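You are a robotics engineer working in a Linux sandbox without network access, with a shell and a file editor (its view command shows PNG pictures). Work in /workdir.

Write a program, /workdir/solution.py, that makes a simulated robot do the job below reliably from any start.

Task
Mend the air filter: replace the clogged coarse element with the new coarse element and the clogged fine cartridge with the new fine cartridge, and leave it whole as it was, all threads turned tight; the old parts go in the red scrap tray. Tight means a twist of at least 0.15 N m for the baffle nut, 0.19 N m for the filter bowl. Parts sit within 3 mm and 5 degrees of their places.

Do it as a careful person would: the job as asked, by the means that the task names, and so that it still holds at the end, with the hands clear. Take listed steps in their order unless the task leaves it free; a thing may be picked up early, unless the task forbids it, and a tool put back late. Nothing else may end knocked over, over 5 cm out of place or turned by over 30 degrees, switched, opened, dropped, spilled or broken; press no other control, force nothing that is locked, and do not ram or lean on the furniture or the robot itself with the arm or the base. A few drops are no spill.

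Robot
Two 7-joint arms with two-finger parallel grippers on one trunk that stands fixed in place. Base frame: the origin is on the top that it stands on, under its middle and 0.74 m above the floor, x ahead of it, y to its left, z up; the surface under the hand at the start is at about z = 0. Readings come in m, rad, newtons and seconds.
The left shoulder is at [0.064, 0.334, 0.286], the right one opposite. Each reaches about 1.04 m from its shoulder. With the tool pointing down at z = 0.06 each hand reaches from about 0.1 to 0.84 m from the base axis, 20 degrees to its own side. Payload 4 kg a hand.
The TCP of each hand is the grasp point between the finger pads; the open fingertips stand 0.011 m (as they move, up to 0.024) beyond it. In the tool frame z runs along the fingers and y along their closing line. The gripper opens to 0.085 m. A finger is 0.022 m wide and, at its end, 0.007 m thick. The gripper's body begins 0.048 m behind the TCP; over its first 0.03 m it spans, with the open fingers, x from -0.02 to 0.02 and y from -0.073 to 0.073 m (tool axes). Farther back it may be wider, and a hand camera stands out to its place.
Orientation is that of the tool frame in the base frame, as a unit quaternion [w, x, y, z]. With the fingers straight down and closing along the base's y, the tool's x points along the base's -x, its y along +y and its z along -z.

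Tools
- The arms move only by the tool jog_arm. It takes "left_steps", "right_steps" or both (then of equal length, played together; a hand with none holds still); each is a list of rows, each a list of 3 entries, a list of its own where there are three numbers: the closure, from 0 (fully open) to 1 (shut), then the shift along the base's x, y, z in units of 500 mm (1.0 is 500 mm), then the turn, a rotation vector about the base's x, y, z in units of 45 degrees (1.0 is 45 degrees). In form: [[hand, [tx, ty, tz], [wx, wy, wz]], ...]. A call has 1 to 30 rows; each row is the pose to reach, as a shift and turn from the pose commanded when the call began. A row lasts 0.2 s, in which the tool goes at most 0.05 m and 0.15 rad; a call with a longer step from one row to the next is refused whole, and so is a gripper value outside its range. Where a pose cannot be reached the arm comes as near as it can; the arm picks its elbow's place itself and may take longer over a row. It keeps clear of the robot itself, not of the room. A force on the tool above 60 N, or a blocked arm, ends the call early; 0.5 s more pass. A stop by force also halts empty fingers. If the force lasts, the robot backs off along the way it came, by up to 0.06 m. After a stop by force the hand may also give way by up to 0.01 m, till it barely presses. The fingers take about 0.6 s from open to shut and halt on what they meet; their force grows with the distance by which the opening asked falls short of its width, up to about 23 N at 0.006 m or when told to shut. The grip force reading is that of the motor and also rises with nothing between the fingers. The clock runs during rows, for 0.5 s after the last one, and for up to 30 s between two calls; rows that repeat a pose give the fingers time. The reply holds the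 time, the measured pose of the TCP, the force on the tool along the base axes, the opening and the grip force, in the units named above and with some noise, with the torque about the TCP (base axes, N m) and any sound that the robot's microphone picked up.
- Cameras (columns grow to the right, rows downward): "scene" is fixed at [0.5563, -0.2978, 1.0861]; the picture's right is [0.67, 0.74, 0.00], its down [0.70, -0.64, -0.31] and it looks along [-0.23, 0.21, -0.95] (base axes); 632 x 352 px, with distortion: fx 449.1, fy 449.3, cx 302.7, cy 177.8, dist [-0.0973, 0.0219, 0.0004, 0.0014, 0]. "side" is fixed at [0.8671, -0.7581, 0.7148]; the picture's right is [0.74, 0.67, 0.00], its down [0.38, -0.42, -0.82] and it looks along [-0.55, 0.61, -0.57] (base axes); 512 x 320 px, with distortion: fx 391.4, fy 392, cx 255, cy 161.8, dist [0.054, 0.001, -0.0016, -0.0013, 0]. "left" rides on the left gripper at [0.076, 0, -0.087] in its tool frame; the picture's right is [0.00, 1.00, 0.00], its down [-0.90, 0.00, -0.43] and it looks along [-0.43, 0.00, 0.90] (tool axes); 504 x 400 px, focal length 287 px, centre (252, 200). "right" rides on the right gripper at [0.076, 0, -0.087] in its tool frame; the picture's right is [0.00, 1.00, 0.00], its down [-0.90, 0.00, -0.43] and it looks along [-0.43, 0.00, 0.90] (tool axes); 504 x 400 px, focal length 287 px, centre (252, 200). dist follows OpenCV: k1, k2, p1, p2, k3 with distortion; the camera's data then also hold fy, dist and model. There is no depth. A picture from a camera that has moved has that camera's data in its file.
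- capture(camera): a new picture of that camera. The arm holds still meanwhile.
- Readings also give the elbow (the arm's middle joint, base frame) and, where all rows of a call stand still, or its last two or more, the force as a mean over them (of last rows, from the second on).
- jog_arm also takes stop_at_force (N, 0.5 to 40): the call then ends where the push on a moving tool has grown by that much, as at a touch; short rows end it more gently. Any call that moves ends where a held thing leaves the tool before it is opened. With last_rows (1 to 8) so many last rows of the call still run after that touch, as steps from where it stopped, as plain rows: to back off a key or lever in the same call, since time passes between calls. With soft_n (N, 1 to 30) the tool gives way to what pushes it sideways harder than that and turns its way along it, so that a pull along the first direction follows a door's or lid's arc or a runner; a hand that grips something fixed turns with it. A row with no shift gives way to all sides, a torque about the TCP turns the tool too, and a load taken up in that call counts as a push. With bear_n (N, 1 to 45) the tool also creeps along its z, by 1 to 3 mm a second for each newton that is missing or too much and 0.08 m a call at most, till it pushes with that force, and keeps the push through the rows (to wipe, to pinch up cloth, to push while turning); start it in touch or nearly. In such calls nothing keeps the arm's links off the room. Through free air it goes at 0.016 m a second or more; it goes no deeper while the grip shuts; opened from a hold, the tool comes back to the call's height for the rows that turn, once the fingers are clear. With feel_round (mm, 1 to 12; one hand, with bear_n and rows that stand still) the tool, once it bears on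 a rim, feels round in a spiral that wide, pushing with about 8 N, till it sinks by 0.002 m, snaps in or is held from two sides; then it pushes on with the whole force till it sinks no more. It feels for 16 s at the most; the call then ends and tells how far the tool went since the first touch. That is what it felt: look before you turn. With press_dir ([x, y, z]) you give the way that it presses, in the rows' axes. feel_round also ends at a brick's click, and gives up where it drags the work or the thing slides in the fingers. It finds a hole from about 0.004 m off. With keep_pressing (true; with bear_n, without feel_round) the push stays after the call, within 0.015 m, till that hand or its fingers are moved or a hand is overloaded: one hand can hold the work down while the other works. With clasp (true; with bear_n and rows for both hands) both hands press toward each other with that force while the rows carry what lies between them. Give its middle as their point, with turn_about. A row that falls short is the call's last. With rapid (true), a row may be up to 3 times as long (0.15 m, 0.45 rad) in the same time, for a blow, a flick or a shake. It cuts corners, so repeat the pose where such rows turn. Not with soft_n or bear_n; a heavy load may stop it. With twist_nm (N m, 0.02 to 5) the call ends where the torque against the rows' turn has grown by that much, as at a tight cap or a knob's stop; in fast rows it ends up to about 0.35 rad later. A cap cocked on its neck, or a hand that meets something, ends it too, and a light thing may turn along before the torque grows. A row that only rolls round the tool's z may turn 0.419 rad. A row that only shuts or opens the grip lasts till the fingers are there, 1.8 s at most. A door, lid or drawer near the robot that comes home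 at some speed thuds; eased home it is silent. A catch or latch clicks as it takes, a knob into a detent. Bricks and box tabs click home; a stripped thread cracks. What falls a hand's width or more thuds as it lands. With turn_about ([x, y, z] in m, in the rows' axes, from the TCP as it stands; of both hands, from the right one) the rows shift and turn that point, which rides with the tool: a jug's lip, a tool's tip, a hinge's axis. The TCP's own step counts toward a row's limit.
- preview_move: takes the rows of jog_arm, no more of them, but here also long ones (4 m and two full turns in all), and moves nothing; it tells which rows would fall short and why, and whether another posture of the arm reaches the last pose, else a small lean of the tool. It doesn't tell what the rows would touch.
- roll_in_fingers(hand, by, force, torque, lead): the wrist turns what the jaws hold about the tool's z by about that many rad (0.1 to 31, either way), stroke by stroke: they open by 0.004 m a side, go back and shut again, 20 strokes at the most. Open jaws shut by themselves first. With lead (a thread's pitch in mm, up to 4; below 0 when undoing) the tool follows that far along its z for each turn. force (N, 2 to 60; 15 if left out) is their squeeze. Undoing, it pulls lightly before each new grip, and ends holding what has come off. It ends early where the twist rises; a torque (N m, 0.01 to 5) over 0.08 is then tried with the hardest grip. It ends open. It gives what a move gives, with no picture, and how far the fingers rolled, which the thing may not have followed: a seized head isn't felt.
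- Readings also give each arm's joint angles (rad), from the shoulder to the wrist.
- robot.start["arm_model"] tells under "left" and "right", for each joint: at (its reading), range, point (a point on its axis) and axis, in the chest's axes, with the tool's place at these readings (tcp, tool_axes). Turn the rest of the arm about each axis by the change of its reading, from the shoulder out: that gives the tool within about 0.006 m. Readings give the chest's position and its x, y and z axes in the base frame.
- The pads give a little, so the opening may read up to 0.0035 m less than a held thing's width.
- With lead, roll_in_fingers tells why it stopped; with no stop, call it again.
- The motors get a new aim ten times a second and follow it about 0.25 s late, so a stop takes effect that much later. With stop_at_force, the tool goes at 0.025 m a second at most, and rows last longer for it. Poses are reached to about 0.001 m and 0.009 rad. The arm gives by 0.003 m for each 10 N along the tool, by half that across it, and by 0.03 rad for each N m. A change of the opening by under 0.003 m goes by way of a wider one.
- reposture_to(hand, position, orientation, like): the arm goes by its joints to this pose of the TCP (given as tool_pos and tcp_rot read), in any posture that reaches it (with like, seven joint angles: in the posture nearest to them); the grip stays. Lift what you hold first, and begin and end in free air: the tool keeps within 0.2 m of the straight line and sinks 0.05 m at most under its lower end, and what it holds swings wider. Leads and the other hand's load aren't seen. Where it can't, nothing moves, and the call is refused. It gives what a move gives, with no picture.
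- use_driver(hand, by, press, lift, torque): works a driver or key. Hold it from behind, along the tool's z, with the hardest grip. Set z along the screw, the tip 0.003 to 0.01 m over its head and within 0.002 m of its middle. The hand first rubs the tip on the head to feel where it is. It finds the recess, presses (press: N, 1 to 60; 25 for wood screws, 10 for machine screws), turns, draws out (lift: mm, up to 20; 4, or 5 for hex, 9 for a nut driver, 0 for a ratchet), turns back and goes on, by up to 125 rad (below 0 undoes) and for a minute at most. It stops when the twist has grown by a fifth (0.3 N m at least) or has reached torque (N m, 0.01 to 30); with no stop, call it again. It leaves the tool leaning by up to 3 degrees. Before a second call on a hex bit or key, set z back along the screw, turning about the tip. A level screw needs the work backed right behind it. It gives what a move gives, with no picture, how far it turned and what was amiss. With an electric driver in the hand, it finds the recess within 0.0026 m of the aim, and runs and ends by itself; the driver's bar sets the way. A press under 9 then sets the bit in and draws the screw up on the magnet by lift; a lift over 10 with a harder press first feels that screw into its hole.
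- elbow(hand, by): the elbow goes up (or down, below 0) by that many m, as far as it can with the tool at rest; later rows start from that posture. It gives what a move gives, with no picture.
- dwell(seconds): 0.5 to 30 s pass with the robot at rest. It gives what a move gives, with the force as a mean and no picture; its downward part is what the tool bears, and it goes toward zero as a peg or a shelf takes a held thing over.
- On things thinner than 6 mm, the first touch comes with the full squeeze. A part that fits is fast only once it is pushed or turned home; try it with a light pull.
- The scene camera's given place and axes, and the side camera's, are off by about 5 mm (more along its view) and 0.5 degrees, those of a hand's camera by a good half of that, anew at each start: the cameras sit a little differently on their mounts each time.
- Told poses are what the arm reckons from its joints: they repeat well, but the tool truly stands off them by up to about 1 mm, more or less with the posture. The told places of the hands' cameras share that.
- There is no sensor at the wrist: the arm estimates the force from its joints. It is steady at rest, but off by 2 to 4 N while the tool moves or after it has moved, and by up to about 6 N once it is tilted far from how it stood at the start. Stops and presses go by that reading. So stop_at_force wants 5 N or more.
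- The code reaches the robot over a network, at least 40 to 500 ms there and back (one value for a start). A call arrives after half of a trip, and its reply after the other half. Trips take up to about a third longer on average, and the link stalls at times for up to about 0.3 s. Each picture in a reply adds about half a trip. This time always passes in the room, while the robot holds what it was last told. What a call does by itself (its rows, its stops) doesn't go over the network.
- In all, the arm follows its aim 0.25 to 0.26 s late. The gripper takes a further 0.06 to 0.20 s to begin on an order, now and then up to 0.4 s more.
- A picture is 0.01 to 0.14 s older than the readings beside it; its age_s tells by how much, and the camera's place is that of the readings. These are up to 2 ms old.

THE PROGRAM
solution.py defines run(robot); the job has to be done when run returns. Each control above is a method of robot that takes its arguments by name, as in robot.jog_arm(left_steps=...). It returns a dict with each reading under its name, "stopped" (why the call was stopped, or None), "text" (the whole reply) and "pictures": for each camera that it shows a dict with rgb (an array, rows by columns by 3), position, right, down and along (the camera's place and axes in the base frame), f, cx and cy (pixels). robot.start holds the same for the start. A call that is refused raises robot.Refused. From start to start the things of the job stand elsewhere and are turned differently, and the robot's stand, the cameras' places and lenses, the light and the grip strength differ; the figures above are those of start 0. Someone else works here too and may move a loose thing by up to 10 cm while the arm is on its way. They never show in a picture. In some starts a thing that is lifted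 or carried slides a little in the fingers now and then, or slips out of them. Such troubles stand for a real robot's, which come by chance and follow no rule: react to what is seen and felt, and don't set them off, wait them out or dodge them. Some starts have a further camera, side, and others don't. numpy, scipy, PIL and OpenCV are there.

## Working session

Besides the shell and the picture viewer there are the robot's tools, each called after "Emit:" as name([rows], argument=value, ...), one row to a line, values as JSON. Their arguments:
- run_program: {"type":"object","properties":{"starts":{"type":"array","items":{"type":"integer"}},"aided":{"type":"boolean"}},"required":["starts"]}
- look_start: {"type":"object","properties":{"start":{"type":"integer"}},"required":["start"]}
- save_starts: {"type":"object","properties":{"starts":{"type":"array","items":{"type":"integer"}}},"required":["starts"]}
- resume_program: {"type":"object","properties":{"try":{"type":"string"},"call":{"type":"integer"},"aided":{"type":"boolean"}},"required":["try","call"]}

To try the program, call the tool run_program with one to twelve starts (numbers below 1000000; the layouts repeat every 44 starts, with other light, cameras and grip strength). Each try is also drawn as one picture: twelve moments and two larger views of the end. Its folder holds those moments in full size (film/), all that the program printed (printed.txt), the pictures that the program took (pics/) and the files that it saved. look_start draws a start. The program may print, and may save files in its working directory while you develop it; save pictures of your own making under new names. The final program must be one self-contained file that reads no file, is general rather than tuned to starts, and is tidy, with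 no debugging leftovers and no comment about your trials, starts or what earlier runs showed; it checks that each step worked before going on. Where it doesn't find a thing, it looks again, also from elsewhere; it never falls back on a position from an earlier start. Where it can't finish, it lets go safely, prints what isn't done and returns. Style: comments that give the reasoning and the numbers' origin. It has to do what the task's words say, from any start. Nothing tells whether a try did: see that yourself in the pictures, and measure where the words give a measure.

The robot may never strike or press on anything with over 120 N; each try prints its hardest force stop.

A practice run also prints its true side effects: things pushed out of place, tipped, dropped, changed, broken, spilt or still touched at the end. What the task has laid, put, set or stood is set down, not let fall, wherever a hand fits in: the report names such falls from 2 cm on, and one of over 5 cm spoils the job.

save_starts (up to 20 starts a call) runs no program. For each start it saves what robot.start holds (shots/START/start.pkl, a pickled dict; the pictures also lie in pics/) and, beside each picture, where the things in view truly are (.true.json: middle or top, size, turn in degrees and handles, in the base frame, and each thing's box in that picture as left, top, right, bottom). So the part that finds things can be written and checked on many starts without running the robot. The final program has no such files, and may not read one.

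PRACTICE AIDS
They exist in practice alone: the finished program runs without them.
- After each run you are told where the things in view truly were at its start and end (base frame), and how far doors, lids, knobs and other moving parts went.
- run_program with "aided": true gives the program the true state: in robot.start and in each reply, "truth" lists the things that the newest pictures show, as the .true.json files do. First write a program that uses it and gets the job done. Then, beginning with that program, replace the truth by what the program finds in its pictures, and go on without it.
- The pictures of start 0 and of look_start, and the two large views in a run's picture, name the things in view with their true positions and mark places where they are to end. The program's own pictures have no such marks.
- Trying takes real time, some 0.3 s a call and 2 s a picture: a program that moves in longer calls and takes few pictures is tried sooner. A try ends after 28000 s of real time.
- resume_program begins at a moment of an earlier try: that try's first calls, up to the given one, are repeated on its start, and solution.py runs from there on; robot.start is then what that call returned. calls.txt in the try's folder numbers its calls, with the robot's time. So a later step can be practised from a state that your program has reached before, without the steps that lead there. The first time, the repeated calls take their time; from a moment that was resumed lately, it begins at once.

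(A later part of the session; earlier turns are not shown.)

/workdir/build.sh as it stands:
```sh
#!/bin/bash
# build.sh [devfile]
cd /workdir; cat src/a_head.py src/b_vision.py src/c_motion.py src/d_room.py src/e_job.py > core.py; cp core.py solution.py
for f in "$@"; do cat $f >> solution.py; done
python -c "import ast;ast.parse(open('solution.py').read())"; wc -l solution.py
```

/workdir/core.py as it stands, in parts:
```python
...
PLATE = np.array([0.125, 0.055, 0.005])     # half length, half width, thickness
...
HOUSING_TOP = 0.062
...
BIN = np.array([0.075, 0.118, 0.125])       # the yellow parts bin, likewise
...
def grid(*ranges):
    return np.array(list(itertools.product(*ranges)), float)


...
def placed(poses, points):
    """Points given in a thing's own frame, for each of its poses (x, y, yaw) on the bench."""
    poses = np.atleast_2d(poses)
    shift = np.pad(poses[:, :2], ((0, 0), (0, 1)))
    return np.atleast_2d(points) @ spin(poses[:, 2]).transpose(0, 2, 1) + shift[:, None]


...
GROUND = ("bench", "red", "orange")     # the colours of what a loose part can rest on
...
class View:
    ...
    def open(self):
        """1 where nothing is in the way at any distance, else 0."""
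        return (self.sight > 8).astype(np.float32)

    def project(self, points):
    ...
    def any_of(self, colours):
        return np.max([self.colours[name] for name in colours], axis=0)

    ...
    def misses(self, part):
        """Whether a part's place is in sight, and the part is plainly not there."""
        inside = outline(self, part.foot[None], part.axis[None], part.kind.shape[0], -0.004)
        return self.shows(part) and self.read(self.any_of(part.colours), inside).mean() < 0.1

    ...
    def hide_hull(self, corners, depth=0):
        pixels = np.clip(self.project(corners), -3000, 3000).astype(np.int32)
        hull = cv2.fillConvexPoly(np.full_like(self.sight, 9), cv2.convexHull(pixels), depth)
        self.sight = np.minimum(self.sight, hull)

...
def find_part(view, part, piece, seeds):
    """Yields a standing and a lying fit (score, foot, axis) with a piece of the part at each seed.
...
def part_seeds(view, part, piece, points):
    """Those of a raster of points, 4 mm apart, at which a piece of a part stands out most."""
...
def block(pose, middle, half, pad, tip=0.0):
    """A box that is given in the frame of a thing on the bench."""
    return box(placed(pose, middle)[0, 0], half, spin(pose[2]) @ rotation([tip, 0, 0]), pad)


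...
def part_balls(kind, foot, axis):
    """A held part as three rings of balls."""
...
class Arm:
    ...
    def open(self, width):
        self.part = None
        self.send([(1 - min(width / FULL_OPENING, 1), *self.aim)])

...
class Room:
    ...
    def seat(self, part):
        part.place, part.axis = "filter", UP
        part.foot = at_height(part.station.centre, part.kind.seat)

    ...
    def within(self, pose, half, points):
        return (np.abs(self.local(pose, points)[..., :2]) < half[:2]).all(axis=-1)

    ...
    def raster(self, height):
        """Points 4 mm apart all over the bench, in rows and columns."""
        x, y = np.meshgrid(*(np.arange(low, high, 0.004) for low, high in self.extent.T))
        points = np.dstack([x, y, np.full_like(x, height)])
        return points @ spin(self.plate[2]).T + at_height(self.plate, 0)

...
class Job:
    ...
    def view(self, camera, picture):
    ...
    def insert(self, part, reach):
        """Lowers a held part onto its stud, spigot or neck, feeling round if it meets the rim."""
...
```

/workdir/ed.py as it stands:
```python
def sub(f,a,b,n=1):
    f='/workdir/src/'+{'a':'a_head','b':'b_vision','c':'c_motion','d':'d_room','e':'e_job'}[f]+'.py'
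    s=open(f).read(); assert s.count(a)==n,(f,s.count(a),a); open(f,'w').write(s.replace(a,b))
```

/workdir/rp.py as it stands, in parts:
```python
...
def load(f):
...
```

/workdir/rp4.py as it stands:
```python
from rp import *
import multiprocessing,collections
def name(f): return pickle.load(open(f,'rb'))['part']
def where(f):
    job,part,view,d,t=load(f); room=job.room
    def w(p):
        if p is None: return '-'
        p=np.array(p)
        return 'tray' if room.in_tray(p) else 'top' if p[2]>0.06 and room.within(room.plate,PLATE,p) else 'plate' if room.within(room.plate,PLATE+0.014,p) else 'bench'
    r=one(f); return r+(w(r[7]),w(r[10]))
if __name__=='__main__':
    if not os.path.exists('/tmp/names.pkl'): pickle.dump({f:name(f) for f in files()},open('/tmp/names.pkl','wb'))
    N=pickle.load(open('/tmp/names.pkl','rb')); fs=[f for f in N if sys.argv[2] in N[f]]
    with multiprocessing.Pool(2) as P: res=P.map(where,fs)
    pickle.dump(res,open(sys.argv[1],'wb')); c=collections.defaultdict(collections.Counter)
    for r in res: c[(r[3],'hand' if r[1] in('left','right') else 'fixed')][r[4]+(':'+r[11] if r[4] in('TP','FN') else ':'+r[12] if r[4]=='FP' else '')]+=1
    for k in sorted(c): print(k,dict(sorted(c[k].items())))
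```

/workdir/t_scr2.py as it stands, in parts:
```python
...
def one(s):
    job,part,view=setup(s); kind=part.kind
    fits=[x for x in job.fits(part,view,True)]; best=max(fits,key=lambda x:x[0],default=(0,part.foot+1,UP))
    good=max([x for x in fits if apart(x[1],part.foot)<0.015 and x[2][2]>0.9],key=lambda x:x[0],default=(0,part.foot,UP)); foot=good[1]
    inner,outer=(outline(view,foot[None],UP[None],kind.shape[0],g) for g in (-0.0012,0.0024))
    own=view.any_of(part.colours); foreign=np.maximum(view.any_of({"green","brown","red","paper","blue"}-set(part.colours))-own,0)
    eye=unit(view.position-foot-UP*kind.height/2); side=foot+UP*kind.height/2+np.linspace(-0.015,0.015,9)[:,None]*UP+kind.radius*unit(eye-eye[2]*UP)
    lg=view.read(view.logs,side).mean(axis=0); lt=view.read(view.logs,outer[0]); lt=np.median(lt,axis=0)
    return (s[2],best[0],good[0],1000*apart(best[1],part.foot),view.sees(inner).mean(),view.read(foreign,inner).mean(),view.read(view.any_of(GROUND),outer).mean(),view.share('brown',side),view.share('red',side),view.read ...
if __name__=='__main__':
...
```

View /workdir/v/m.png

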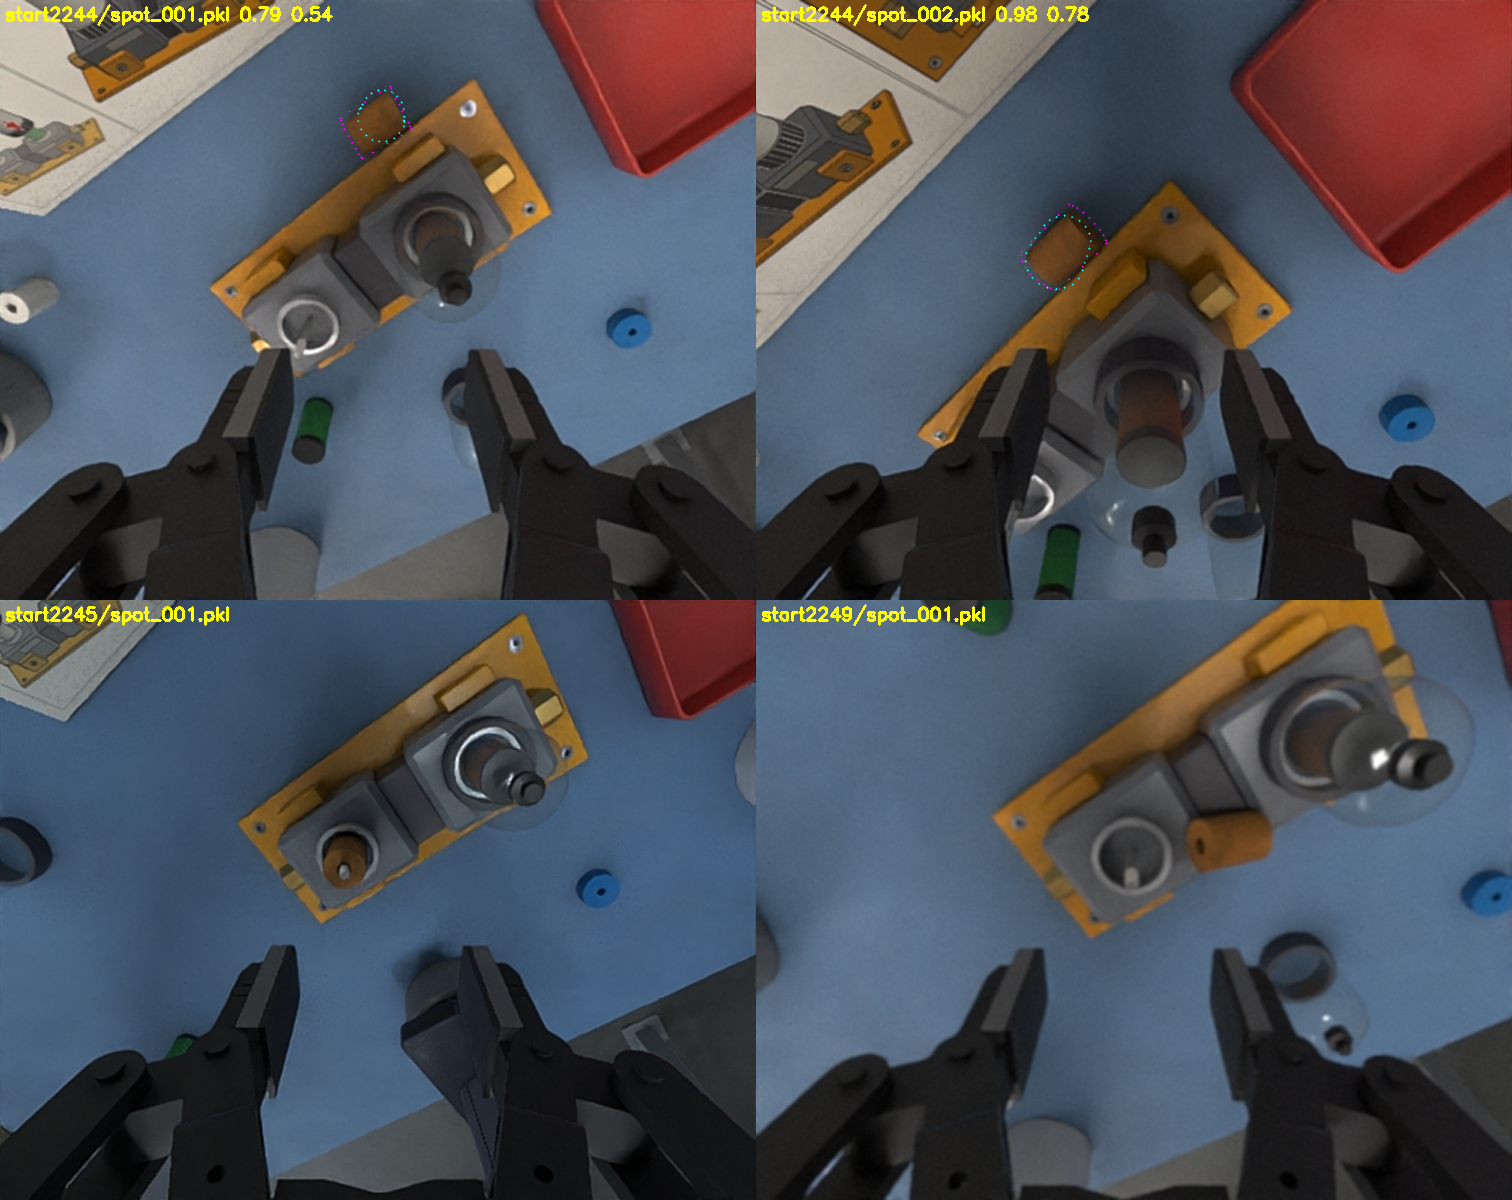

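```bash
cd /workdir && grep -n "hide_hull\|part_seeds\|find_part\|GROUND" src/*.py t_scr2.py rp.py mock*.py | cut -c1-150; python - <<'EOF'
import sys; sys.path.insert(0,'/workdir')
from ed import sub
sub('b','''    def hide_hull(self, corners, depth=0):
        pixels = np.clip(self.project(corners), -3000, 3000).astype(np.int32)
        hull = cv2.fillConvexPoly(np.full_like(self.sight, 9), cv2.convexHull(pixels), depth)
        self.sight = np.minimum(self.sight, hull)
''','''    def hull(self, corners):
        """1 for the pixels that a convex body with these corners covers, else 0."""
        pixels = np.clip(self.project(corners), -3000, 3000).astype(np.int32)
        return cv2.fillConvexPoly(np.zeros_like(self.sight), cv2.convexHull(pixels), 1)

    def hide(self, mask, depth=0):
        self.sight = np.minimum(self.sight, np.where(mask > 0, np.float32(depth), np.float32(9)))
''')
sub('b','''def find_part(view, part, piece, seeds):''','''def find_part(view, ground, part, piece, seeds):''')
sub('b','''    ground = view.any_of(GROUND)
    # In the tray''','''    # In the tray''')
sub('b','''    The height of a seed is that of what would carry the part there.
''','''    The height of a seed is that of what would carry the part there; ground marks such things.
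''')
sub('b','''def part_seeds(view, part, piece, points):''','''def part_seeds(view, ground, part, piece, points):''')
sub('b','''    colour, ground = view.colours[part.colours[0]], view.any_of(GROUND)
''','''    colour = view.colours[part.colours[0]]
''')
sub('b','''GROUND = ("bench", "red", "orange")     # the colours of what a loose part can rest on


''','')
sub('d','''            view.hide_hull(placed(self.plate, port)[0], 7)''','''            view.hide(view.hull(placed(self.plate, port)[0]), 7)''')
sub('d','''            view.hide_hull(placed(self.leaflet, np.vstack(corners))[0], 7)
''','''            view.hide(view.hull(placed(self.leaflet, np.vstack(corners))[0]), 7)

    def hide_lookalikes(self, view, part):
        """Hides what could be taken for this part, and marks the pixels of what it can rest on."""
        def covered(pose, size):
            return view.hull(placed(pose, grid((-1, 1), (-1, 1), (0, 1)) * size)[0])

        for other in self.parts:
            if (other is not part and other.place in ("filter", "bench", "tray")
                    and set(other.colours) & set(part.colours)):
                balls = part_balls(other.kind, other.foot, other.axis)[:, :3]
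                view.hide(view.hull(balls + 0.4 * (balls - other.middle)))
        housings = covered(self.plate, HOUSINGS)
        # Corners of the plate and the bin pass for clogged parts, so these are searched last.
        for pose, size in ((self.plate, PLATE), (self.bin, BIN)):
            if pose is not None and "brown" in part.colours and not part.elusive:
                view.hide(covered(pose, size + 0.006) - housings)
        # Bits of the grey housings would pass for a white or a dark part, but not for the others.
        vivid = part.colours[0] not in ("white", "dark")
        return np.maximum(view.any_of(("bench", "red", "orange")), vivid * housings)
''')
sub('d','''        if self.within(self.plate, (0.088, 0.034), point):''','''        if self.within(self.plate, HOUSINGS - 0.001, point):''')
sub('d','''                block(self.plate, (0, 0, 0), (0.088, 0.035, HOUSING_TOP), 0.003),   # housings
                block(self.plate, (0, 0, 0), (0.085, 0.05, 0.03), 0.002),           # their clamps
''','''                block(self.plate, (0, 0, 0), HOUSINGS, 0.003),
                block(self.plate, (0, 0, 0), (0.085, 0.05, 0.03), 0.002),           # their clamps
''')
sub('a','''HOUSING_TOP = 0.062
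''','''HOUSING_TOP = 0.062
HOUSINGS = np.array([0.088, 0.035, HOUSING_TOP])    # both together, as one block on the plate
''')
sub('e','''        for other in room.parts:
            if (other is not part and other.place in ("filter", "bench", "tray")
                    and set(other.colours) & set(part.colours)):
                balls = part_balls(other.kind, other.foot, other.axis)[:, :3]
                view.hide_hull(balls + 0.4 * (balls - other.middle))
        # Corners of the plate and the bin pass for clogged parts, so these are searched last.
        for pose, size in ((room.plate, PLATE), (room.bin, BIN)):
            if pose is not None and "brown" in part.colours and not part.elusive:
                view.hide_hull(placed(pose, grid((-1, 1), (-1, 1), (0, 1)) * (size + 0.006))[0])
        fits = []
''','''        ground, fits = room.hide_lookalikes(view, part), []
''')
sub('e','''part_seeds(view, part, piece, room.raster(level))''','''part_seeds(view, ground, part, piece, room.raster(level))''')
sub('e','''find_part(view, part, piece, seeds)''','''find_part(view, ground, part, piece, seeds)''')
sub('e','''        part.misses.clear()
        part.elusive = True
''','''        if part.fallen and not part.elusive:
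            self.room.seat(part)    # it would be hard to see there, so the hand will feel for it
        part.misses.clear()
        part.elusive = True
''')
EOF
sed -i "s/view.read(view.any_of(GROUND),outer)/view.read(view.any_of(('bench','red','orange')),outer)/" t_scr2.py
./build.sh; rm /tmp/names.pkl; python rp4.py /tmp/c2.pkl clogged;  python -c "
import pickle
for r in pickle.load(open('/tmp/c2.pkl','rb')):
    if r[4] in('FN','FP'): print(r[0][5:],r[1],r[4],r[5],r[6],r[8],r[10],r[11])" | head -70
```

```text
src/b_vision.py:4:GROUND = ("bench", "red", "orange")     # the colours of what a loose part can rest on
src/b_vision.py:117:    def hide_hull(self, corners, depth=0):
src/b_vision.py:282:def find_part(view, part, piece, seeds):
src/b_vision.py:289:    ground = view.any_of(GROUND)
src/b_vision.py:376:def part_seeds(view, part, piece, points):
src/b_vision.py:383:    colour, ground = view.colours[part.colours[0]], view.any_of(GROUND)
src/d_room.py:92:            view.hide_hull(placed(self.plate, port)[0], 7)
src/d_room.py:96:            view.hide_hull(placed(self.leaflet, np.vstack(corners))[0], 7)
src/e_job.py:96:                view.hide_hull(balls + 0.4 * (balls - other.middle))
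src/e_job.py:100:                view.hide_hull(placed(pose, grid((-1, 1), (-1, 1), (0, 1)) * (size + 0.006))[0])
src/e_job.py:104:                     for seed in part_seeds(view, part, piece, room.raster(level))
src/e_job.py:111:            fits += find_part(view, part, piece, seeds)
t_scr2.py:29:    return (s[2],best[0],good[0],1000*apart(best[1],part.foot),view.sees(inner).mean(),view.read(foreign,inner).mean(),view.read(view.any
2329 solution.py
('clogged cartridge', 'fixed') {'TN': 4, 'TP:tray': 7}
('clogged cartridge', 'hand') {'FN:tray': 2, 'TN': 26, 'TP:bench': 18, 'TP:tray': 33}
('clogged element', 'fixed') {'FP:plate': 1, 'TN': 16, 'TP:bench': 11, 'TP:top': 26}
('clogged element', 'hand') {'FN:bench': 3, 'FN:top': 1, 'FP:plate': 3, 'TN': 28, 'TP:bench': 23, 'TP:top': 26, 'TP:tray': 38}
031_start2203/spot_003.pkl left FN 0.6 0.6 90 [0.218, -0.227, 0.013] bench
050_start2232/spot_014.pkl right FN -0.01 -1.0 90 [0.207, -0.133, 0.076] tray
051_start2200/spot_004.pkl right FN 0.51 0.51 0 [0.667, -0.079, 0.032] tray
052_start2244/spot_023.pkl left FN 0.0 -1.0 90 None bench
052_start2244/spot_033.pkl left FN 0.42 -1.0 90 [0.266, -0.074, 0.018] bench
052_start2245/spot_029.pkl left FP 0.69 -1.0 0 [0.192, -0.168, 0.018] top
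052_start2245/spot_030.pkl left FP 0.62 -1.0 0 [0.178, -0.169, 0.018] top
052_start2248/spot_025.pkl side FP 0.98 0.98 0 [0.237, 0.177, 0.022] top
052_start2248/spot_030.pkl left FN 0.41 -1.0 0 [0.225, -0.028, 0.022] top
052_start2249/spot_030.pkl right FP 0.6 -0.01 115 [0.468, -0.079, 0.018] top
```

```bash
cd /workdir && python rp4.py /tmp/c3.pkl new;  python rp4.py /tmp/c4.pkl nut; python t_scr3.py; python t_scr2.py | grep found; python mock.py '[0,1,16,32]' 2>&1 | cut -c1-110; for f in src/*.py; do awk 'length>100' $f; done; ./build.sh dev_log.py dev_drop2.py
```

```text
('new cartridge', 'fixed') {'TN': 24, 'TP:bench': 1}
('new cartridge', 'hand') {'FN:bench': 1, 'TN': 25, 'TP:bench': 8}
('new element', 'fixed') {'FP:bench': 5, 'FP:top': 5, 'TN': 8}
('new element', 'hand') {'FP:bench': 2, 'FP:plate': 3, 'FP:top': 3, 'TN': 17, 'TP:bench': 9}
('baffle nut', 'fixed') {'TP:bench': 1}
('baffle nut', 'hand') {'FN:bench': 1, 'TP:bench': 8}
hand [[0.52 0.53 0.53 0.55 0.55]
 [0.18 0.33 0.36 0.37 0.37]] start [[0.   0.   0.   0.   0.31]
 [0.   0.   0.   0.   0.  ]]
[('runs/044_start3038/pics/223_right.png', [0.87, 0.0, 15.46]), ('runs/046_start3049/pics/243_right.png', [0.79, 0.0, 19.44])]
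61 found 61 wrong 0
61 found 59 wrong 2
Both inserts are replaced, all threads are tight, the old parts are scrapped.
== 0 t 812 calls 251 cpu 12 q3 1.15 rep 22 ['right', 'right'] [ 1. 11.  0.] (True, 'bench', 'bench', True, 0.5
Both inserts are replaced, all threads are tight, the old parts are scrapped.
== 1 t 924 calls 285 cpu 14 q3 0.74 rep 40 ['left', 'left'] [ 2.  9. -0.] (True, 'bench', 'bench', True, 0.62,
Both inserts are replaced, all threads are tight, the old parts are scrapped.
== 16 t 921 calls 300 cpu 11 q3 0.88 rep 20 ['left', 'left'] [ 1.  4. -1.] (True, 'bench', 'bench', True, 0.62
Both inserts are replaced, all threads are tight, the old parts are scrapped.
== 32 t 762 calls 236 cpu 10 q3 0.82 rep 17 ['left', 'left'] [-0.  6. -0.] (True, 'bench', 'bench', True, 0.71
2456 solution.py
```

Emit:
run_program(starts=[2245,2248,2249,2251,2253,2254,2257,2263], aided=true)

```text
start 2245: the program ran to its end; ended at 947 s after 336 calls; force stops 0; side effects: fl fine old was dropped, not set down; picture: runs/053_start2245/film.png
truly, at the start (base frame, m): new coarse element middle [0.09, 0.148, 0.017], turned -34.0 degrees; new fine cartridge middle [0.107, 0.258, 0.028], turned 112.0 degrees; baffle nut middle [0.2, -0.018, 0.102], turned -90.0 degrees; filter bowl middle [0.2, -0.018, 0.109], turned -90.0 degrees; filter bowl middle [0.2, -0.122, 0.109], turned -90.0 degrees; clogged coarse element middle [0.2, -0.018, 0.079], turned -90.0 degrees; clogged fine cartridge middle [0.2, -0.122, 0.09], turned -90.0 degrees; red scrap tray top [0.205, -0.33, 0.004], turned -90.0 degrees; filter leaflet middle [0.488, -0.097, 0.133], turned -87.0 degrees; red scrap tray middle [0.205, -0.33, 0.018], turned -90.0 degrees
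truly, at the end (base frame, m): new coarse element middle [0.2, -0.018, 0.079], turned -56.0 degrees; new fine cartridge middle [0.201, -0.122, 0.09], turned 102.0 degrees; baffle nut middle [0.2, -0.018, 0.102], turned 33.0 degrees; filter bowl middle [0.2, -0.018, 0.109], turned -70.0 degrees; filter bowl middle [0.2, -0.122, 0.109], turned -32.0 degrees; clogged coarse element middle [0.202, -0.364, 0.021], turned -133.0 degrees; clogged fine cartridge middle [0.216, -0.262, 0.018], turned 92.0 degrees; red scrap tray top [0.205, -0.329, 0.004], turned -90.0 degrees; filter leaflet middle [0.488, -0.097, 0.133], turned -87.0 degrees; red scrap tray middle [0.205, -0.329, 0.018], turned -90.0 degrees
S S Both inserts are replaced, all threads are tight, the old parts are scrapped.
t 947 calls 336 drops 2

start 2248: the program ran to its end; ended at 961 s after 304 calls; force stops 0; side effects: fl fine old was dropped, not set down; picture: runs/053_start2248/film.png
truly, at the start (base frame, m): new coarse element middle [0.103, 0.139, 0.017], turned 14.0 degrees; new fine cartridge middle [0.203, 0.284, 0.028], turned -131.0 degrees; baffle nut middle [0.2, 0.132, 0.102], turned -90.0 degrees; filter bowl middle [0.2, 0.132, 0.109], turned -90.0 degrees; filter bowl middle [0.2, 0.028, 0.109], turned -90.0 degrees; clogged coarse element middle [0.2, 0.132, 0.079], turned -90.0 degrees; clogged fine cartridge middle [0.2, 0.028, 0.09], turned -90.0 degrees; red scrap tray top [0.205, -0.18, 0.004], turned -90.0 degrees; filter leaflet middle [0.5, 0.216, 0.133], turned -94.0 degrees
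truly, at the end (base frame, m): new coarse element middle [0.2, 0.132, 0.079], turned 2.0 degrees; new fine cartridge middle [0.2, 0.028, 0.09], turned -121.0 degrees; baffle nut middle [0.2, 0.132, 0.102], turned -65.0 degrees; filter bowl middle [0.2, 0.132, 0.109], turned 23.0 degrees; filter bowl middle [0.2, 0.028, 0.109], turned 127.0 degrees; clogged coarse element middle [0.218, -0.153, 0.021], turned -68.0 degrees; clogged fine cartridge middle [0.252, -0.128, 0.031], turned -163.0 degrees; red scrap tray top [0.21, -0.183, 0.004], turned -90.0 degrees; filter leaflet middle [0.5, 0.216, 0.133], turned -94.0 degrees; red scrap tray middle [0.21, -0.183, 0.018], turned -90.0 degrees
S S Both inserts are replaced, all threads are tight, the old parts are scrapped.
t 960 calls 304 drops 2

start 2249: the program ran to its end; ended at 874 s after 300 calls; force stops 0; side effects: none; picture: runs/053_start2249/film.png
truly, at the start (base frame, m): new coarse element middle [0.1, -0.225, 0.017], turned -110.0 degrees; new fine cartridge middle [0.318, 0.043, 0.028], turned 80.0 degrees; baffle nut middle [0.318, -0.1, 0.102], turned 0.0 degrees; filter bowl middle [0.318, -0.1, 0.109], turned 0.0 degrees; filter bowl middle [0.422, -0.1, 0.109], turned 0.0 degrees; clogged coarse element middle [0.318, -0.1, 0.079], turned 0.0 degrees; clogged fine cartridge middle [0.422, -0.1, 0.09], turned 0.0 degrees; red scrap tray top [0.63, -0.095, 0.004], turned 0.0 degrees; filter leaflet middle [0.37, 0.248, 0.133], turned 13.0 degrees
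truly, at the end (base frame, m): new coarse element middle [0.319, -0.1, 0.079], turned -70.0 degrees; new fine cartridge middle [0.422, -0.099, 0.09], turned 12.0 degrees; baffle nut middle [0.318, -0.1, 0.102], turned -28.0 degrees; filter bowl middle [0.318, -0.1, 0.109], turned 21.0 degrees; filter bowl middle [0.422, -0.1, 0.109], turned 138.0 degrees; clogged coarse element middle [0.592, -0.091, 0.021], turned -59.0 degrees; clogged fine cartridge middle [0.673, -0.094, 0.032], turned 132.0 degrees; red scrap tray top [0.631, -0.095, 0.004], turned 0.0 degrees; filter leaflet middle [0.37, 0.248, 0.133], turned 13.0 degrees; red scrap tray middle [0.631, -0.095, 0.018], turned 0.0 degrees
S S Both inserts are replaced, all threads are tight, the old parts are scrapped.
t 874 calls 300 drops 2

start 2251: the program ran to its end; ended at 1069 s after 360 calls; force stops 0; side effects: none; picture: runs/053_start2251/film.png
truly, at the start (base frame, m): new coarse element middle [0.184, -0.017, 0.017], turned 53.0 degrees; new fine cartridge middle [0.04, -0.166, 0.028], turned -70.0 degrees; baffle nut middle [0.318, -0.1, 0.102], turned 0.0 degrees; filter bowl middle [0.318, -0.1, 0.109], turned 0.0 degrees; filter bowl middle [0.422, -0.1, 0.109], turned 0.0 degrees; clogged coarse element middle [0.318, -0.1, 0.079], turned 0.0 degrees; clogged fine cartridge middle [0.422, -0.1, 0.09], turned 0.0 degrees; red scrap tray top [0.63, -0.095, 0.004], turned 0.0 degrees; filter leaflet middle [0.452, 0.125, 0.133], turned -9.0 degrees
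truly, at the end (base frame, m): new coarse element middle [0.318, -0.1, 0.079], turned 45.0 degrees; new fine cartridge middle [0.422, -0.1, 0.09], turned -64.0 degrees; baffle nut middle [0.318, -0.1, 0.102], turned 74.0 degrees; filter bowl middle [0.318, -0.1, 0.109], turned -18.0 degrees; filter bowl middle [0.422, -0.1, 0.109], turned 112.0 degrees; clogged coarse element middle [0.613, -0.085, 0.017], turned 0.0 degrees; clogged fine cartridge middle [0.615, -0.144, 0.018], turned 85.0 degrees; red scrap tray top [0.632, -0.101, 0.004], turned 0.0 degrees; filter leaflet middle [0.452, 0.125, 0.133], turned -9.0 degrees; red scrap tray middle [0.632, -0.101, 0.018], turned 0.0 degrees
S [76] the fingers shut to 0.006 m, not on the clogged element; S Both inserts are replaced, all threads are tight, the old parts are scrapped.
t 1069 calls 360 drops 2

start 2253: the program ran to its end; ended at 928 s after 345 calls; force stops 0; side effects: none; picture: runs/053_start2253/film.png
truly, at the start (base frame, m): new coarse element middle [0.213, 0.015, 0.017], turned -92.0 degrees; new fine cartridge middle [0.268, -0.226, 0.028], turned -82.0 degrees; baffle nut middle [0.318, -0.1, 0.102], turned 0.0 degrees; filter bowl middle [0.318, -0.1, 0.109], turned 0.0 degrees; filter bowl middle [0.422, -0.1, 0.109], turned 0.0 degrees; clogged coarse element middle [0.318, -0.1, 0.079], turned 0.0 degrees; clogged fine cartridge middle [0.422, -0.1, 0.09], turned 0.0 degrees; red scrap tray top [0.63, -0.095, 0.004], turned 0.0 degrees; filter leaflet middle [0.489, 0.127, 0.133], turned -2.0 degrees
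truly, at the end (base frame, m): new coarse element middle [0.318, -0.1, 0.079], turned -161.0 degrees; new fine cartridge middle [0.421, -0.1, 0.09], turned 31.0 degrees; baffle nut middle [0.318, -0.1, 0.102], turned -61.0 degrees; filter bowl middle [0.318, -0.1, 0.109], turned -20.0 degrees; filter bowl middle [0.422, -0.1, 0.109], turned 125.0 degrees; clogged coarse element middle [0.67, -0.108, 0.017], turned 90.0 degrees; clogged fine cartridge middle [0.61, -0.077, 0.018], turned 114.0 degrees; red scrap tray top [0.632, -0.094, 0.004], turned 0.0 degrees; filter leaflet middle [0.489, 0.127, 0.133], turned -2.0 degrees; red scrap tray middle [0.632, -0.094, 0.018], turned 0.0 degrees
S S S Both inserts are replaced, all threads are tight, the old parts are scrapped.
t 928 calls 345 drops 2

start 2254: the program ran to its end; ended at 752 s after 304 calls; force stops 0; side effects: fl fine old on the floor; picture: runs/053_start2254/film.png
truly, at the start (base frame, m): new coarse element middle [0.105, 0.089, 0.017], turned -35.0 degrees; new fine cartridge middle [0.003, 0.146, 0.028], turned 89.0 degrees; baffle nut middle [0.2, 0.082, 0.102], turned -90.0 degrees; filter bowl middle [0.2, 0.082, 0.109], turned -90.0 degrees; filter bowl middle [0.2, -0.022, 0.109], turned -90.0 degrees; clogged fine cartridge middle [0.2, -0.022, 0.09], turned -90.0 degrees; red scrap tray top [0.205, -0.23, 0.004], turned -90.0 degrees; filter leaflet middle [0.49, -0.062, 0.133], turned -102.0 degrees; red scrap tray middle [0.205, -0.23, 0.018], turned -90.0 degrees
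truly, at the end (base frame, m): new coarse element middle [0.201, 0.082, 0.079], turned 45.0 degrees; new fine cartridge middle [0.003, 0.146, 0.028], turned 89.0 degrees; baffle nut middle [0.2, 0.082, 0.102], turned -70.0 degrees; filter bowl middle [0.34, 0.2, 0.047], turned -56.0 degrees; filter bowl middle [0.359, -0.38, 0.047], turned -123.0 degrees; clogged coarse element middle [0.203, -0.196, 0.021], turned -72.0 degrees; red scrap tray top [0.205, -0.232, 0.004], turned -90.0 degrees; filter leaflet middle [0.49, -0.062, 0.133], turned -102.0 degrees
S [78] the clogged element has fallen onto its place; S [257] the clogged cartridge is nowhere to be seen; [266] the fingers shut to 0.000 m, not on the clogged cartridge; [291] something is under the left hand at [0.228 0.139 0.047]; [301] the left hand fell short of [0.228 0.141 0.036]; Not done: put the clogged cartridge in the tray; fit the new cartridge; tighten the fine filter's bowl; tighten the coarse filter's bowl.
t 752 calls 304 drops 2

start 2257: the program ran to its end; ended at 820 s after 303 calls; force stops 0; side effects: none; picture: runs/053_start2257/film.png
truly, at the start (base frame, m): new coarse element middle [0.151, 0.211, 0.017], turned -123.0 degrees; new fine cartridge middle [0.296, 0.027, 0.028], turned -175.0 degrees; baffle nut middle [0.2, 0.082, 0.102], turned -90.0 degrees; filter bowl middle [0.2, 0.082, 0.109], turned -90.0 degrees; filter bowl middle [0.2, -0.022, 0.109], turned -90.0 degrees; clogged coarse element middle [0.2, 0.082, 0.079], turned -90.0 degrees; clogged fine cartridge middle [0.2, -0.022, 0.09], turned -90.0 degrees; red scrap tray top [0.205, -0.23, 0.004], turned -90.0 degrees; filter leaflet middle [0.481, -0.05, 0.133], turned -78.0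 degrees; red scrap tray middle [0.205, -0.23, 0.018], turned -90.0 degrees
truly, at the end (base frame, m): new coarse element middle [0.201, 0.082, 0.079], turned -55.0 degrees; new fine cartridge middle [0.2, -0.021, 0.09], turned -175.0 degrees; baffle nut middle [0.2, 0.082, 0.102], turned -136.0 degrees; filter bowl middle [0.2, 0.082, 0.109], turned 84.0 degrees; filter bowl middle [0.2, -0.022, 0.109], turned 72.0 degrees; clogged coarse element middle [0.205, -0.198, 0.021], turned -127.0 degrees; clogged fine cartridge middle [0.211, -0.252, 0.018], turned -47.0 degrees; red scrap tray top [0.205, -0.231, 0.004], turned -90.0 degrees; filter leaflet middle [0.481, -0.05, 0.133], turned -78.0 degrees; red scrap tray middle [0.205, -0.231, 0.018], turned -90.0 degrees
S S Both inserts are replaced, all threads are tight, the old parts are scrapped.
t 820 calls 303 drops 2

start 2263: the program ran to its end; ended at 1199 s after 408 calls; force stops 0; side effects: none; picture: runs/053_start2263/film.png
truly, at the start (base frame, m): new coarse element middle [0.102, -0.23, 0.017], turned 138.0 degrees; new fine cartridge middle [0.158, 0.182, 0.028], turned 166.0 degrees; baffle nut middle [0.2, -0.118, 0.102], turned -90.0 degrees; filter bowl middle [0.2, -0.118, 0.109], turned -90.0 degrees; filter bowl middle [0.2, -0.222, 0.109], turned -90.0 degrees; clogged coarse element middle [0.2, -0.118, 0.079], turned -90.0 degrees; clogged fine cartridge middle [0.2, -0.222, 0.09], turned -90.0 degrees; red scrap tray top [0.205, -0.43, 0.004], turned -90.0 degrees; filter leaflet middle [0.476, -0.159, 0.133], turned -103.0 degrees; red scrap tray middle [0.205, -0.43, 0.018], turned -90.0 degrees
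truly, at the end (base frame, m): new coarse element middle [0.2, -0.119, 0.079], turned 70.0 degrees; new fine cartridge middle [0.201, -0.222, 0.09], turned 157.0 degrees; baffle nut middle [0.2, -0.118, 0.102], turned -51.0 degrees; filter bowl middle [0.2, -0.118, 0.109], turned 13.0 degrees; filter bowl middle [0.2, -0.222, 0.109], turned 166.0 degrees; clogged coarse element middle [0.202, -0.4, 0.017], turned -90.0 degrees; clogged fine cartridge middle [0.174, -0.454, 0.032], turned -24.0 degrees; red scrap tray top [0.205, -0.43, 0.004], turned -90.0 degrees; filter leaflet middle [0.476, -0.159, 0.133], turned -103.0 degrees; red scrap tray middle [0.205, -0.43, 0.018], turned -90.0 degrees
[67] the left arm has no free way to [ 0.18 -0.38  0.1 ]; S [229] the left arm has no free way to [ 0.19 -0.38  0.1 ]; S [263] the fingers shut to 0.000 m, not on the clogged cartridge; Both inserts are replaced, all threads are tight, the old parts are scrapped.
t 1199 calls 408 drops 2
```

```bash
cd /workdir && for s in 2245 2248; do echo == $s; sed -n "/DROP clogged cartridge/,/STEP fit/p" runs/053_start$s/log.txt | cut -c1-170 | head -40; done; sed -n '/    def ways/,/    def unhooking/p' src/d_room.py; sed -n '/^def hand_balls/,/^def arm_balls/p' src/a_head.py
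```

```text
== 2245
DROP clogged cartridge [ 0.207 -0.178  0.153]
SETBACK the clogged cartridge slipped out of the fingers
RECOVER
216  642.6 recover<recover dwell {'seconds': 2}
217  644.2 jog_arm<open<recover<recover l p(0.2077 -0.1774 0.1540) y2.36 tl0.000 o0.0504 F(-0 0 -1) T0.03 q3 -0.03 q7 -0.52 n1
218  647.2 jog_arm<feel_to<back_out<recover l p(0.2068 -0.1773 0.2100) y2.36 tl0.002 o0.0504 F(-1 -0 -2) T-0.06 q3 0.00 q7 -0.51 n2
219  647.2 capture<look<tour<seek capture {'camera': 'left'}
   SPOT clogged cartridge left [ 0.219 -0.282  0.018] [ 0.99 -0.11  0.  ] true ([0.218, -0.282, 0.018], 90) err [1. 0. 0.]
220  649.5 jog_arm<drive<go<travel l p(0.2189 -0.2421 0.1602) y2.36 tl0.002 o0.0504 F(-1 1 1) T0.00 q3 0.00 q7 -0.51 n3
221  649.5 capture<look<inspect<seek capture {'camera': 'left'}
   SPOT clogged cartridge left [ 0.211 -0.296  0.018] [0.09 1.   0.  ] true ([0.218, -0.282, 0.018], 90) err [ -7. -14.   0.]
222  653.5 jog_arm<drive<go<travel l p(0.2107 -0.2902 0.1356) y1.48 tl0.304 o0.0508 F(-2 -1 -1) T-0.01 q3 -0.29 q7 0.28 n10
223  653.5 capture<look<look_around<fetch capture {'camera': 'left'}
   SPOT clogged cartridge left [ 0.212 -0.301  0.018] [-0.08 -1.    0.  ] true ([0.218, -0.282, 0.018], 90) err [ -6. -19.   0.]
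224  656.6 jog_arm<drive<go<travel l p(0.2130 -0.2909 0.1355) y1.50 tl0.600 o0.0504 F(-2 -4 -1) T-0.01 q3 -0.41 q7 0.39 n4
225  661.5 jog_arm<feel_to<descend<grasp l p(0.2128 -0.2904 0.0328) y1.50 tl0.599 o0.0504 F(-2 -3 0) T-0.05 q3 -0.35 q7 0.41 n3
226  662.9 jog_arm<shut<grasp<fetch l p(0.2130 -0.2910 0.0331) y1.50 tl0.602 o0.0253 F(-2 -3 2) T0.04 q3 -0.35 q7 0.41 n1
227  664.9 jog_arm<feel_to<grasp<fetch l p(0.2339 -0.3126 0.0343) y1.50 tl0.600 o0.0253 F(-3 -3 -2) T0.05 q3 -0.37 q7 0.43 n2
228  666.3 jog_arm<glide<grasp<fetch l p(0.2341 -0.3132 0.0930) y1.50 tl0.599 o0.0253 F(-2 -4 -2) T0.04 q3 -0.40 q7 0.41 n3
229  668.3 jog_arm<drive<go<travel l p(0.2036 -0.3401 0.0876) y1.57 tl0.600 o0.0253 F(-2 -4 0) T0.04 q3 -0.26 q7 0.27 n5
230  668.3 capture<look<look_around<set_down capture {'camera': 'left'}
231  670.5 jog_arm<drive<go<travel l p(0.2023 -0.3402 0.0883) y1.57 tl0.601 o0.0253 F(-3 -4 -2) T0.09 q3 -0.26 q7 0.27 n4
232  674.0 jog_arm<feel_to<probe<lower l p(0.2020 -0.3409 0.0329) y1.57 tl0.610 o0.0253 F(-3 -3 -0) T0.23 q3 -0.24 q7 0.27 n4 STOP stopped in row 4 (left hand): the force
233  675.3 jog_arm<open<let_go<touch_down l p(0.2022 -0.3395 0.0327) y1.57 tl0.601 o0.0440 F(-3 -4 -2) T0.22 q3 -0.25 q7 0.27 n1
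234  676.5 jog_arm<glide<let_go<touch_down l p(0.2023 -0.3385 0.0876) y1.57 tl0.601 o0.0440 F(-2 -4 -2) T0.02 q3 -0.26 q7 0.26 n2
235  676.5 capture<look<scrap capture {'camera': 'left'}
   SPOT clogged cartridge left False False true ([0.216, -0.262, 0.018], 89) err False
STEP fit ['new cartridge']
== 2248
DROP clogged cartridge [ 0.23  -0.038  0.14 ]
SETBACK the clogged cartridge slipped out of the fingers
RECOVER
187  613.1 recover<recover dwell {'seconds': 2}
188  614.7 jog_arm<open<recover<recover r p(0.2301 -0.0378 0.1397) y-1.64 tl0.047 o0.0504 F(-0 0 0) T-0.17 q3 -0.11 q7 0.38 n1
189  618.4 jog_arm<feel_to<back_out<recover r p(0.2299 -0.0381 0.2101) y-1.64 tl0.046 o0.0504 F(0 -1 -2) T-0.19 q3 -0.13 q7 0.41 n2
190  618.4 capture<look<tour<seek capture {'camera': 'right'}
   SPOT clogged cartridge right [ 0.244 -0.134  0.018] [-0.74 -0.68  0.  ] true ([0.248, -0.126, 0.031], 55) err [ -4.  -8. -13.]
191  622.3 jog_arm<drive<go<travel r p(0.2154 -0.1634 0.1596) y-2.36 tl0.002 o0.0504 F(-0 0 1) T0.07 q3 0.01 q7 -0.03 n8
192  622.3 capture<look<inspect<seek capture {'camera': 'right'}
   SPOT clogged cartridge right [ 0.247 -0.123  0.018] [0.47 0.88 0.  ] true ([0.248, -0.126, 0.031], 55) err [ -1.   3. -13.]
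193  625.3 jog_arm<open<approach<fetch l p(0.0598 0.7501 0.4403) y3.12 tl0.006 o0.0396 F(0 -1 -2) T-0.05 q3 -0.25 q7 1.54 n1
194  628.6 jog_arm<drive<go<make_way r p(0.3588 -0.3304 0.4410) y3.14 tl0.004 o0.0504 F(-0 0 -0) T-0.19 q3 0.39 q7 -0.02 n11
195  629.7 jog_arm<glide<drive<go r p(0.3614 -0.3297 0.4390) y3.13 tl0.004 o0.0504 F(-2 -0 -0) T-0.20 q3 0.39 q7 -0.02 n1
196  630.9 jog_arm<glide<drive<go r p(0.3600 -0.3305 0.4402) y3.14 tl0.003 o0.0504 F(-1 0 -1) T-0.15 q3 0.39 q7 -0.01 n1
197  633.5 reposture<drive<go<travel l:repo p(0.2929 0.7046 0.4057) y2.71 tl0.014 o0.0396 F(0 -1 -1) T-0.14 q3 -0.18 q7 1.41 dq 0.60 0.13 dt 2.5 off 0.02
198  636.1 reposture<drive<go<travel l:repo p(0.4713 0.5340 0.3713) y2.30 tl0.012 o0.0396 F(0 -1 -1) T0.05 q3 -0.15 q7 1.26 dq 0.58 0.14 dt 2.6 off 0.01
199  638.7 reposture<drive<go<travel l:repo p(0.5323 0.2865 0.3362) y1.89 tl0.013 o0.0396 F(-0 0 -1) T-0.04 q3 -0.11 q7 1.13 dq 0.58 0.14 dt 2.6 off 0.01
200  641.3 reposture<drive<go<travel l:repo p(0.4489 0.0384 0.2997) y1.49 tl0.012 o0.0396 F(1 -0 -1) T-0.20 q3 -0.07 q7 0.99 dq 0.58 0.14 dt 2.6 off 0.02
201  643.9 reposture<drive<go<travel l:repo p(0.2432 -0.1303 0.2644) y1.08 tl0.002 o0.0396 F(1 0 -2) T-0.13 q3 -0.04 q7 0.85 dq 0.58 0.14 dt 2.6 off 0.04
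202  646.0 reposture<drive<go<travel l:repo p(0.2436 -0.1307 0.1344) y1.08 tl0.000 o0.0396 F(0 -0 -0) T0.04 q3 -0.01 q7 0.86 dq 0.36 0.01 dt 2.1 off 0.01
203  647.2 jog_arm<glide<drive<go l p(0.2425 -0.1305 0.1350) y1.08 tl0.002 o0.0396 F(0 0 -1) T0.01 q3 -0.01 q7 0.86 n1
204  647.2 capture<look<look_around<fetch capture {'camera': 'left'}
   SPOT clogged cartridge left [ 0.252 -0.12   0.018] [-0.48 -0.88  0.  ] true ([0.248, -0.126, 0.031], 55) err [  4.   6. -13.]
205  650.4 jog_arm<drive<go<travel l p(0.2187 -0.1205 0.1357) y1.07 tl0.250 o0.0396 F(1 0 -1) T-0.13 q3 0.12 q7 0.57 n3
206  655.5 jog_arm<feel_to<descend<grasp l p(0.2375 -0.1319 0.0502) y1.07 tl0.254 o0.0396 F(-0 -3 3) T0.12 q3 0.15 q7 0.57 n3 STOP stopped in row 3 (left hand): the force
207  657.1 jog_arm<feel_to<descend<grasp l p(0.2384 -0.1321 0.0433) y1.07 tl0.251 o0.0396 F(1 0 2) T-0.07 q3 0.15 q7 0.57 n1 STOP stopped in row 1 (left hand): the force 
SETBACK something is under the left hand at [ 0.238 -0.132  0.043]
RECOVER
208  661.7 jog_arm<feel_to<back_out<recover l p(0.2188 -0.1214 0.1302) y1.07 tl0.250 o0.0396 F(-0 -1 -1) T-0.04 q3 0.12 q7 0.57 n3
STEP fit ['new cartridge']
    def ways(self, part, cramped):
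        """The ways of holding a part: the leans, yaws and rolls that will do, and points on it.

        In a cramped place the hand may be rolled round a lying part, and a bowl taken by its plug.
        """
        kind, heading = part.kind, np.arctan2(part.axis[1], part.axis[0])
        leans = (0, 0.3, -0.3, 0.6, -0.6, 0.8, -0.8, 1.0) + cramped * (-1.0,)
        if not part.lying:
            return [(leans, headings(24), [0], [part.foot + (kind.grip - PINCH) * UP])]
        shares = (1, 0.7, 1.3) + cramped * (0.4, 1.6)
        rolls = (0,) + cramped * (-0.45, -0.25, 0.25, 0.45)
        # One end may be propped up, but a grip as low as for a level part does no harm.
        foot = at_height(part.foot, self.room.floor(part.middle) + kind.radius)
        axis = at_height(part.axis, 0)
        points = foot + np.outer(shares, axis * min(kind.height / 2, 0.04))
        ways = [(leans, [yaw], rolls, points) for yaw in (heading, heading + np.pi)]
        if kind is not BOWL:        # end to end, if it has rolled against something
            points = points[0] + np.outer((0, 0.005, -0.005), np.cross(UP, axis))
            ways.append((leans, [heading - np.pi / 2, heading + np.pi / 2], [0], points))
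        elif cramped:
            ways.append(([0], [heading, heading + np.pi], rolls + (-0.7, 0.7),
                         [foot + PLUG_GRIP * axis - 0.005 * UP]))
        return ways

    def spoiled(self, part, pos, rot, span, opening):
        """Which poses would strike a part with the palm, or grip the tray's wall along with it."""
        balls = np.vstack([hand_balls(span)[:4], hand_balls(opening)])
        centres = balls[:, :3] @ rot.transpose(0, 2, 1) + pos[:, None]
        body = drum(part.foot, part.axis, part.kind.radius, part.kind.height, 0.002)
        tips = centres[:, :8]
        beyond = self.room.in_tray(tips) != self.room.in_tray(part.middle)
        return ((gaps([body], centres[:, 16:], balls[16:, 3]) < 0).any(axis=1)
                | (beyond & (tips[..., 2] < TRAY[2] + 0.008)).any(axis=1))

    def grasps(self, part, arm, cramped):
        """The best reach for each way of holding a part as it stands or lies, at each lean."""
        kind, level, reaches = part.kind, self.room.floor(part.middle), []
        # The solids are padded. Where the part itself is, there must be room for a finger as well.
        balls = part_balls(kind, part.foot, part.axis)
        room = gaps(self.furniture((part,)), balls[:, :3], balls[:, 3]).min()
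        slack = np.clip(0.006 - room, 0, 0.016)
        for *angles, points in self.ways(part, cramped):
            lean, yaw, roll, which = grid(*angles, range(len(points))).T
            rot = rotation(np.outer(roll, part.axis)) @ hand_rotation(yaw, lean)
            pos = np.array(points)[which.astype(int)]
            # The pads end 6 mm past the point, and their corners stay 3 mm above the floor.
            lowest = level + 0.003 + 0.006 * np.cos(lean) + 0.012 * np.abs(np.sin(lean))
            pos[:, 2] = np.maximum(pos[:, 2], lowest)
            pos -= PINCH * rot[:, :, 2]
            # Into a cramped place the hand comes along its fingers, else straight down.
            way_out = -rot[:, :, 2] if cramped else UP[None]
            lift = way_out * np.clip((HOVER - pos[:, 2:]) / way_out[:, 2:], 0.07, 0.13)
            best, span = {}, part.span(pos[0], rot[0])
            for spare in (0.022, 0.012):
                opening = span + spare
                postures, cost = self.rate(arm, pos, rot, lift, hand_balls(opening), (part,), slack)
                cost[self.spoiled(part, pos, rot, span, opening)] = np.inf
                cost += (2 * np.abs(lean) + 3 * np.abs(roll) + 80 * (0.022 - spare)
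                         + (span != kind.width) + (which > 0) + (which > 2))
                for k in np.flatnonzero(np.isfinite(cost)):
                    if lean[k] not in best or cost[k] < best[lean[k]].cost:
                        best[lean[k]] = Reach(arm, pos[k], rot[k], lift[k], opening, postures[k],
                                              cost[k])
            reaches += best.values()
        return reaches

    def unhooking(self, arm):
def hand_balls(opening):
    """The hand as balls (x, y, z, radius) in the tool frame; the first twelve are the fingers."""
    tip = np.interp(opening, [0.03, 0.05, 0.07, 0.085], [0.023, 0.0205, 0.016, 0.011])
    knuckle = np.interp(opening, [0, 0.085], [0.032, 0.075])
    sides = (-1, 1)
    balls = [(x * 0.006, y * (opening / 2 + 0.0065), tip - back, 0.0065)
             for back in (0.006, 0.018, 0.030) for x in sides for y in sides]
    balls += [(x * 0.007, y * (reach - 0.014), z, 0.014) for x in sides for y in sides
              for reach, z in ((knuckle, -0.028), (knuckle / 2 + 0.036, -0.052), (0.068, -0.076))]
    balls += [(0, y * 0.02, -0.068, 0.022) for y in sides]                          # palm
    balls += [(0, 0, z, 0.04) for z in (-0.115, -0.15, -0.19, -0.23, -0.27)]        # body
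    balls += [(0.08, 0, -0.095, 0.023), (0.05, 0, -0.1, 0.02), (-0.04, 0, -0.097, 0.023)]  # camera
    balls += [(0.056, y, -0.15, 0.026) for y in (-0.025, 0, 0.025)]                 # wrist camera
    return np.array(balls)


def link_balls(points):
    """Centres and radii of balls along the upper arm and the forearm."""
    share = np.linspace(0, 1, 8)[:, None]
    upper = points[:, None, 1] + share[1:] * (points[:, None, 3] - points[:, None, 1])
    fore = points[:, None, 3] + share[1:] * (points[:, None, 5] - points[:, None, 3])
    return np.concatenate([upper, fore], axis=1), np.repeat([0.06, 0.055], 7)


def arm_balls(chain, joints, on_hand):
```

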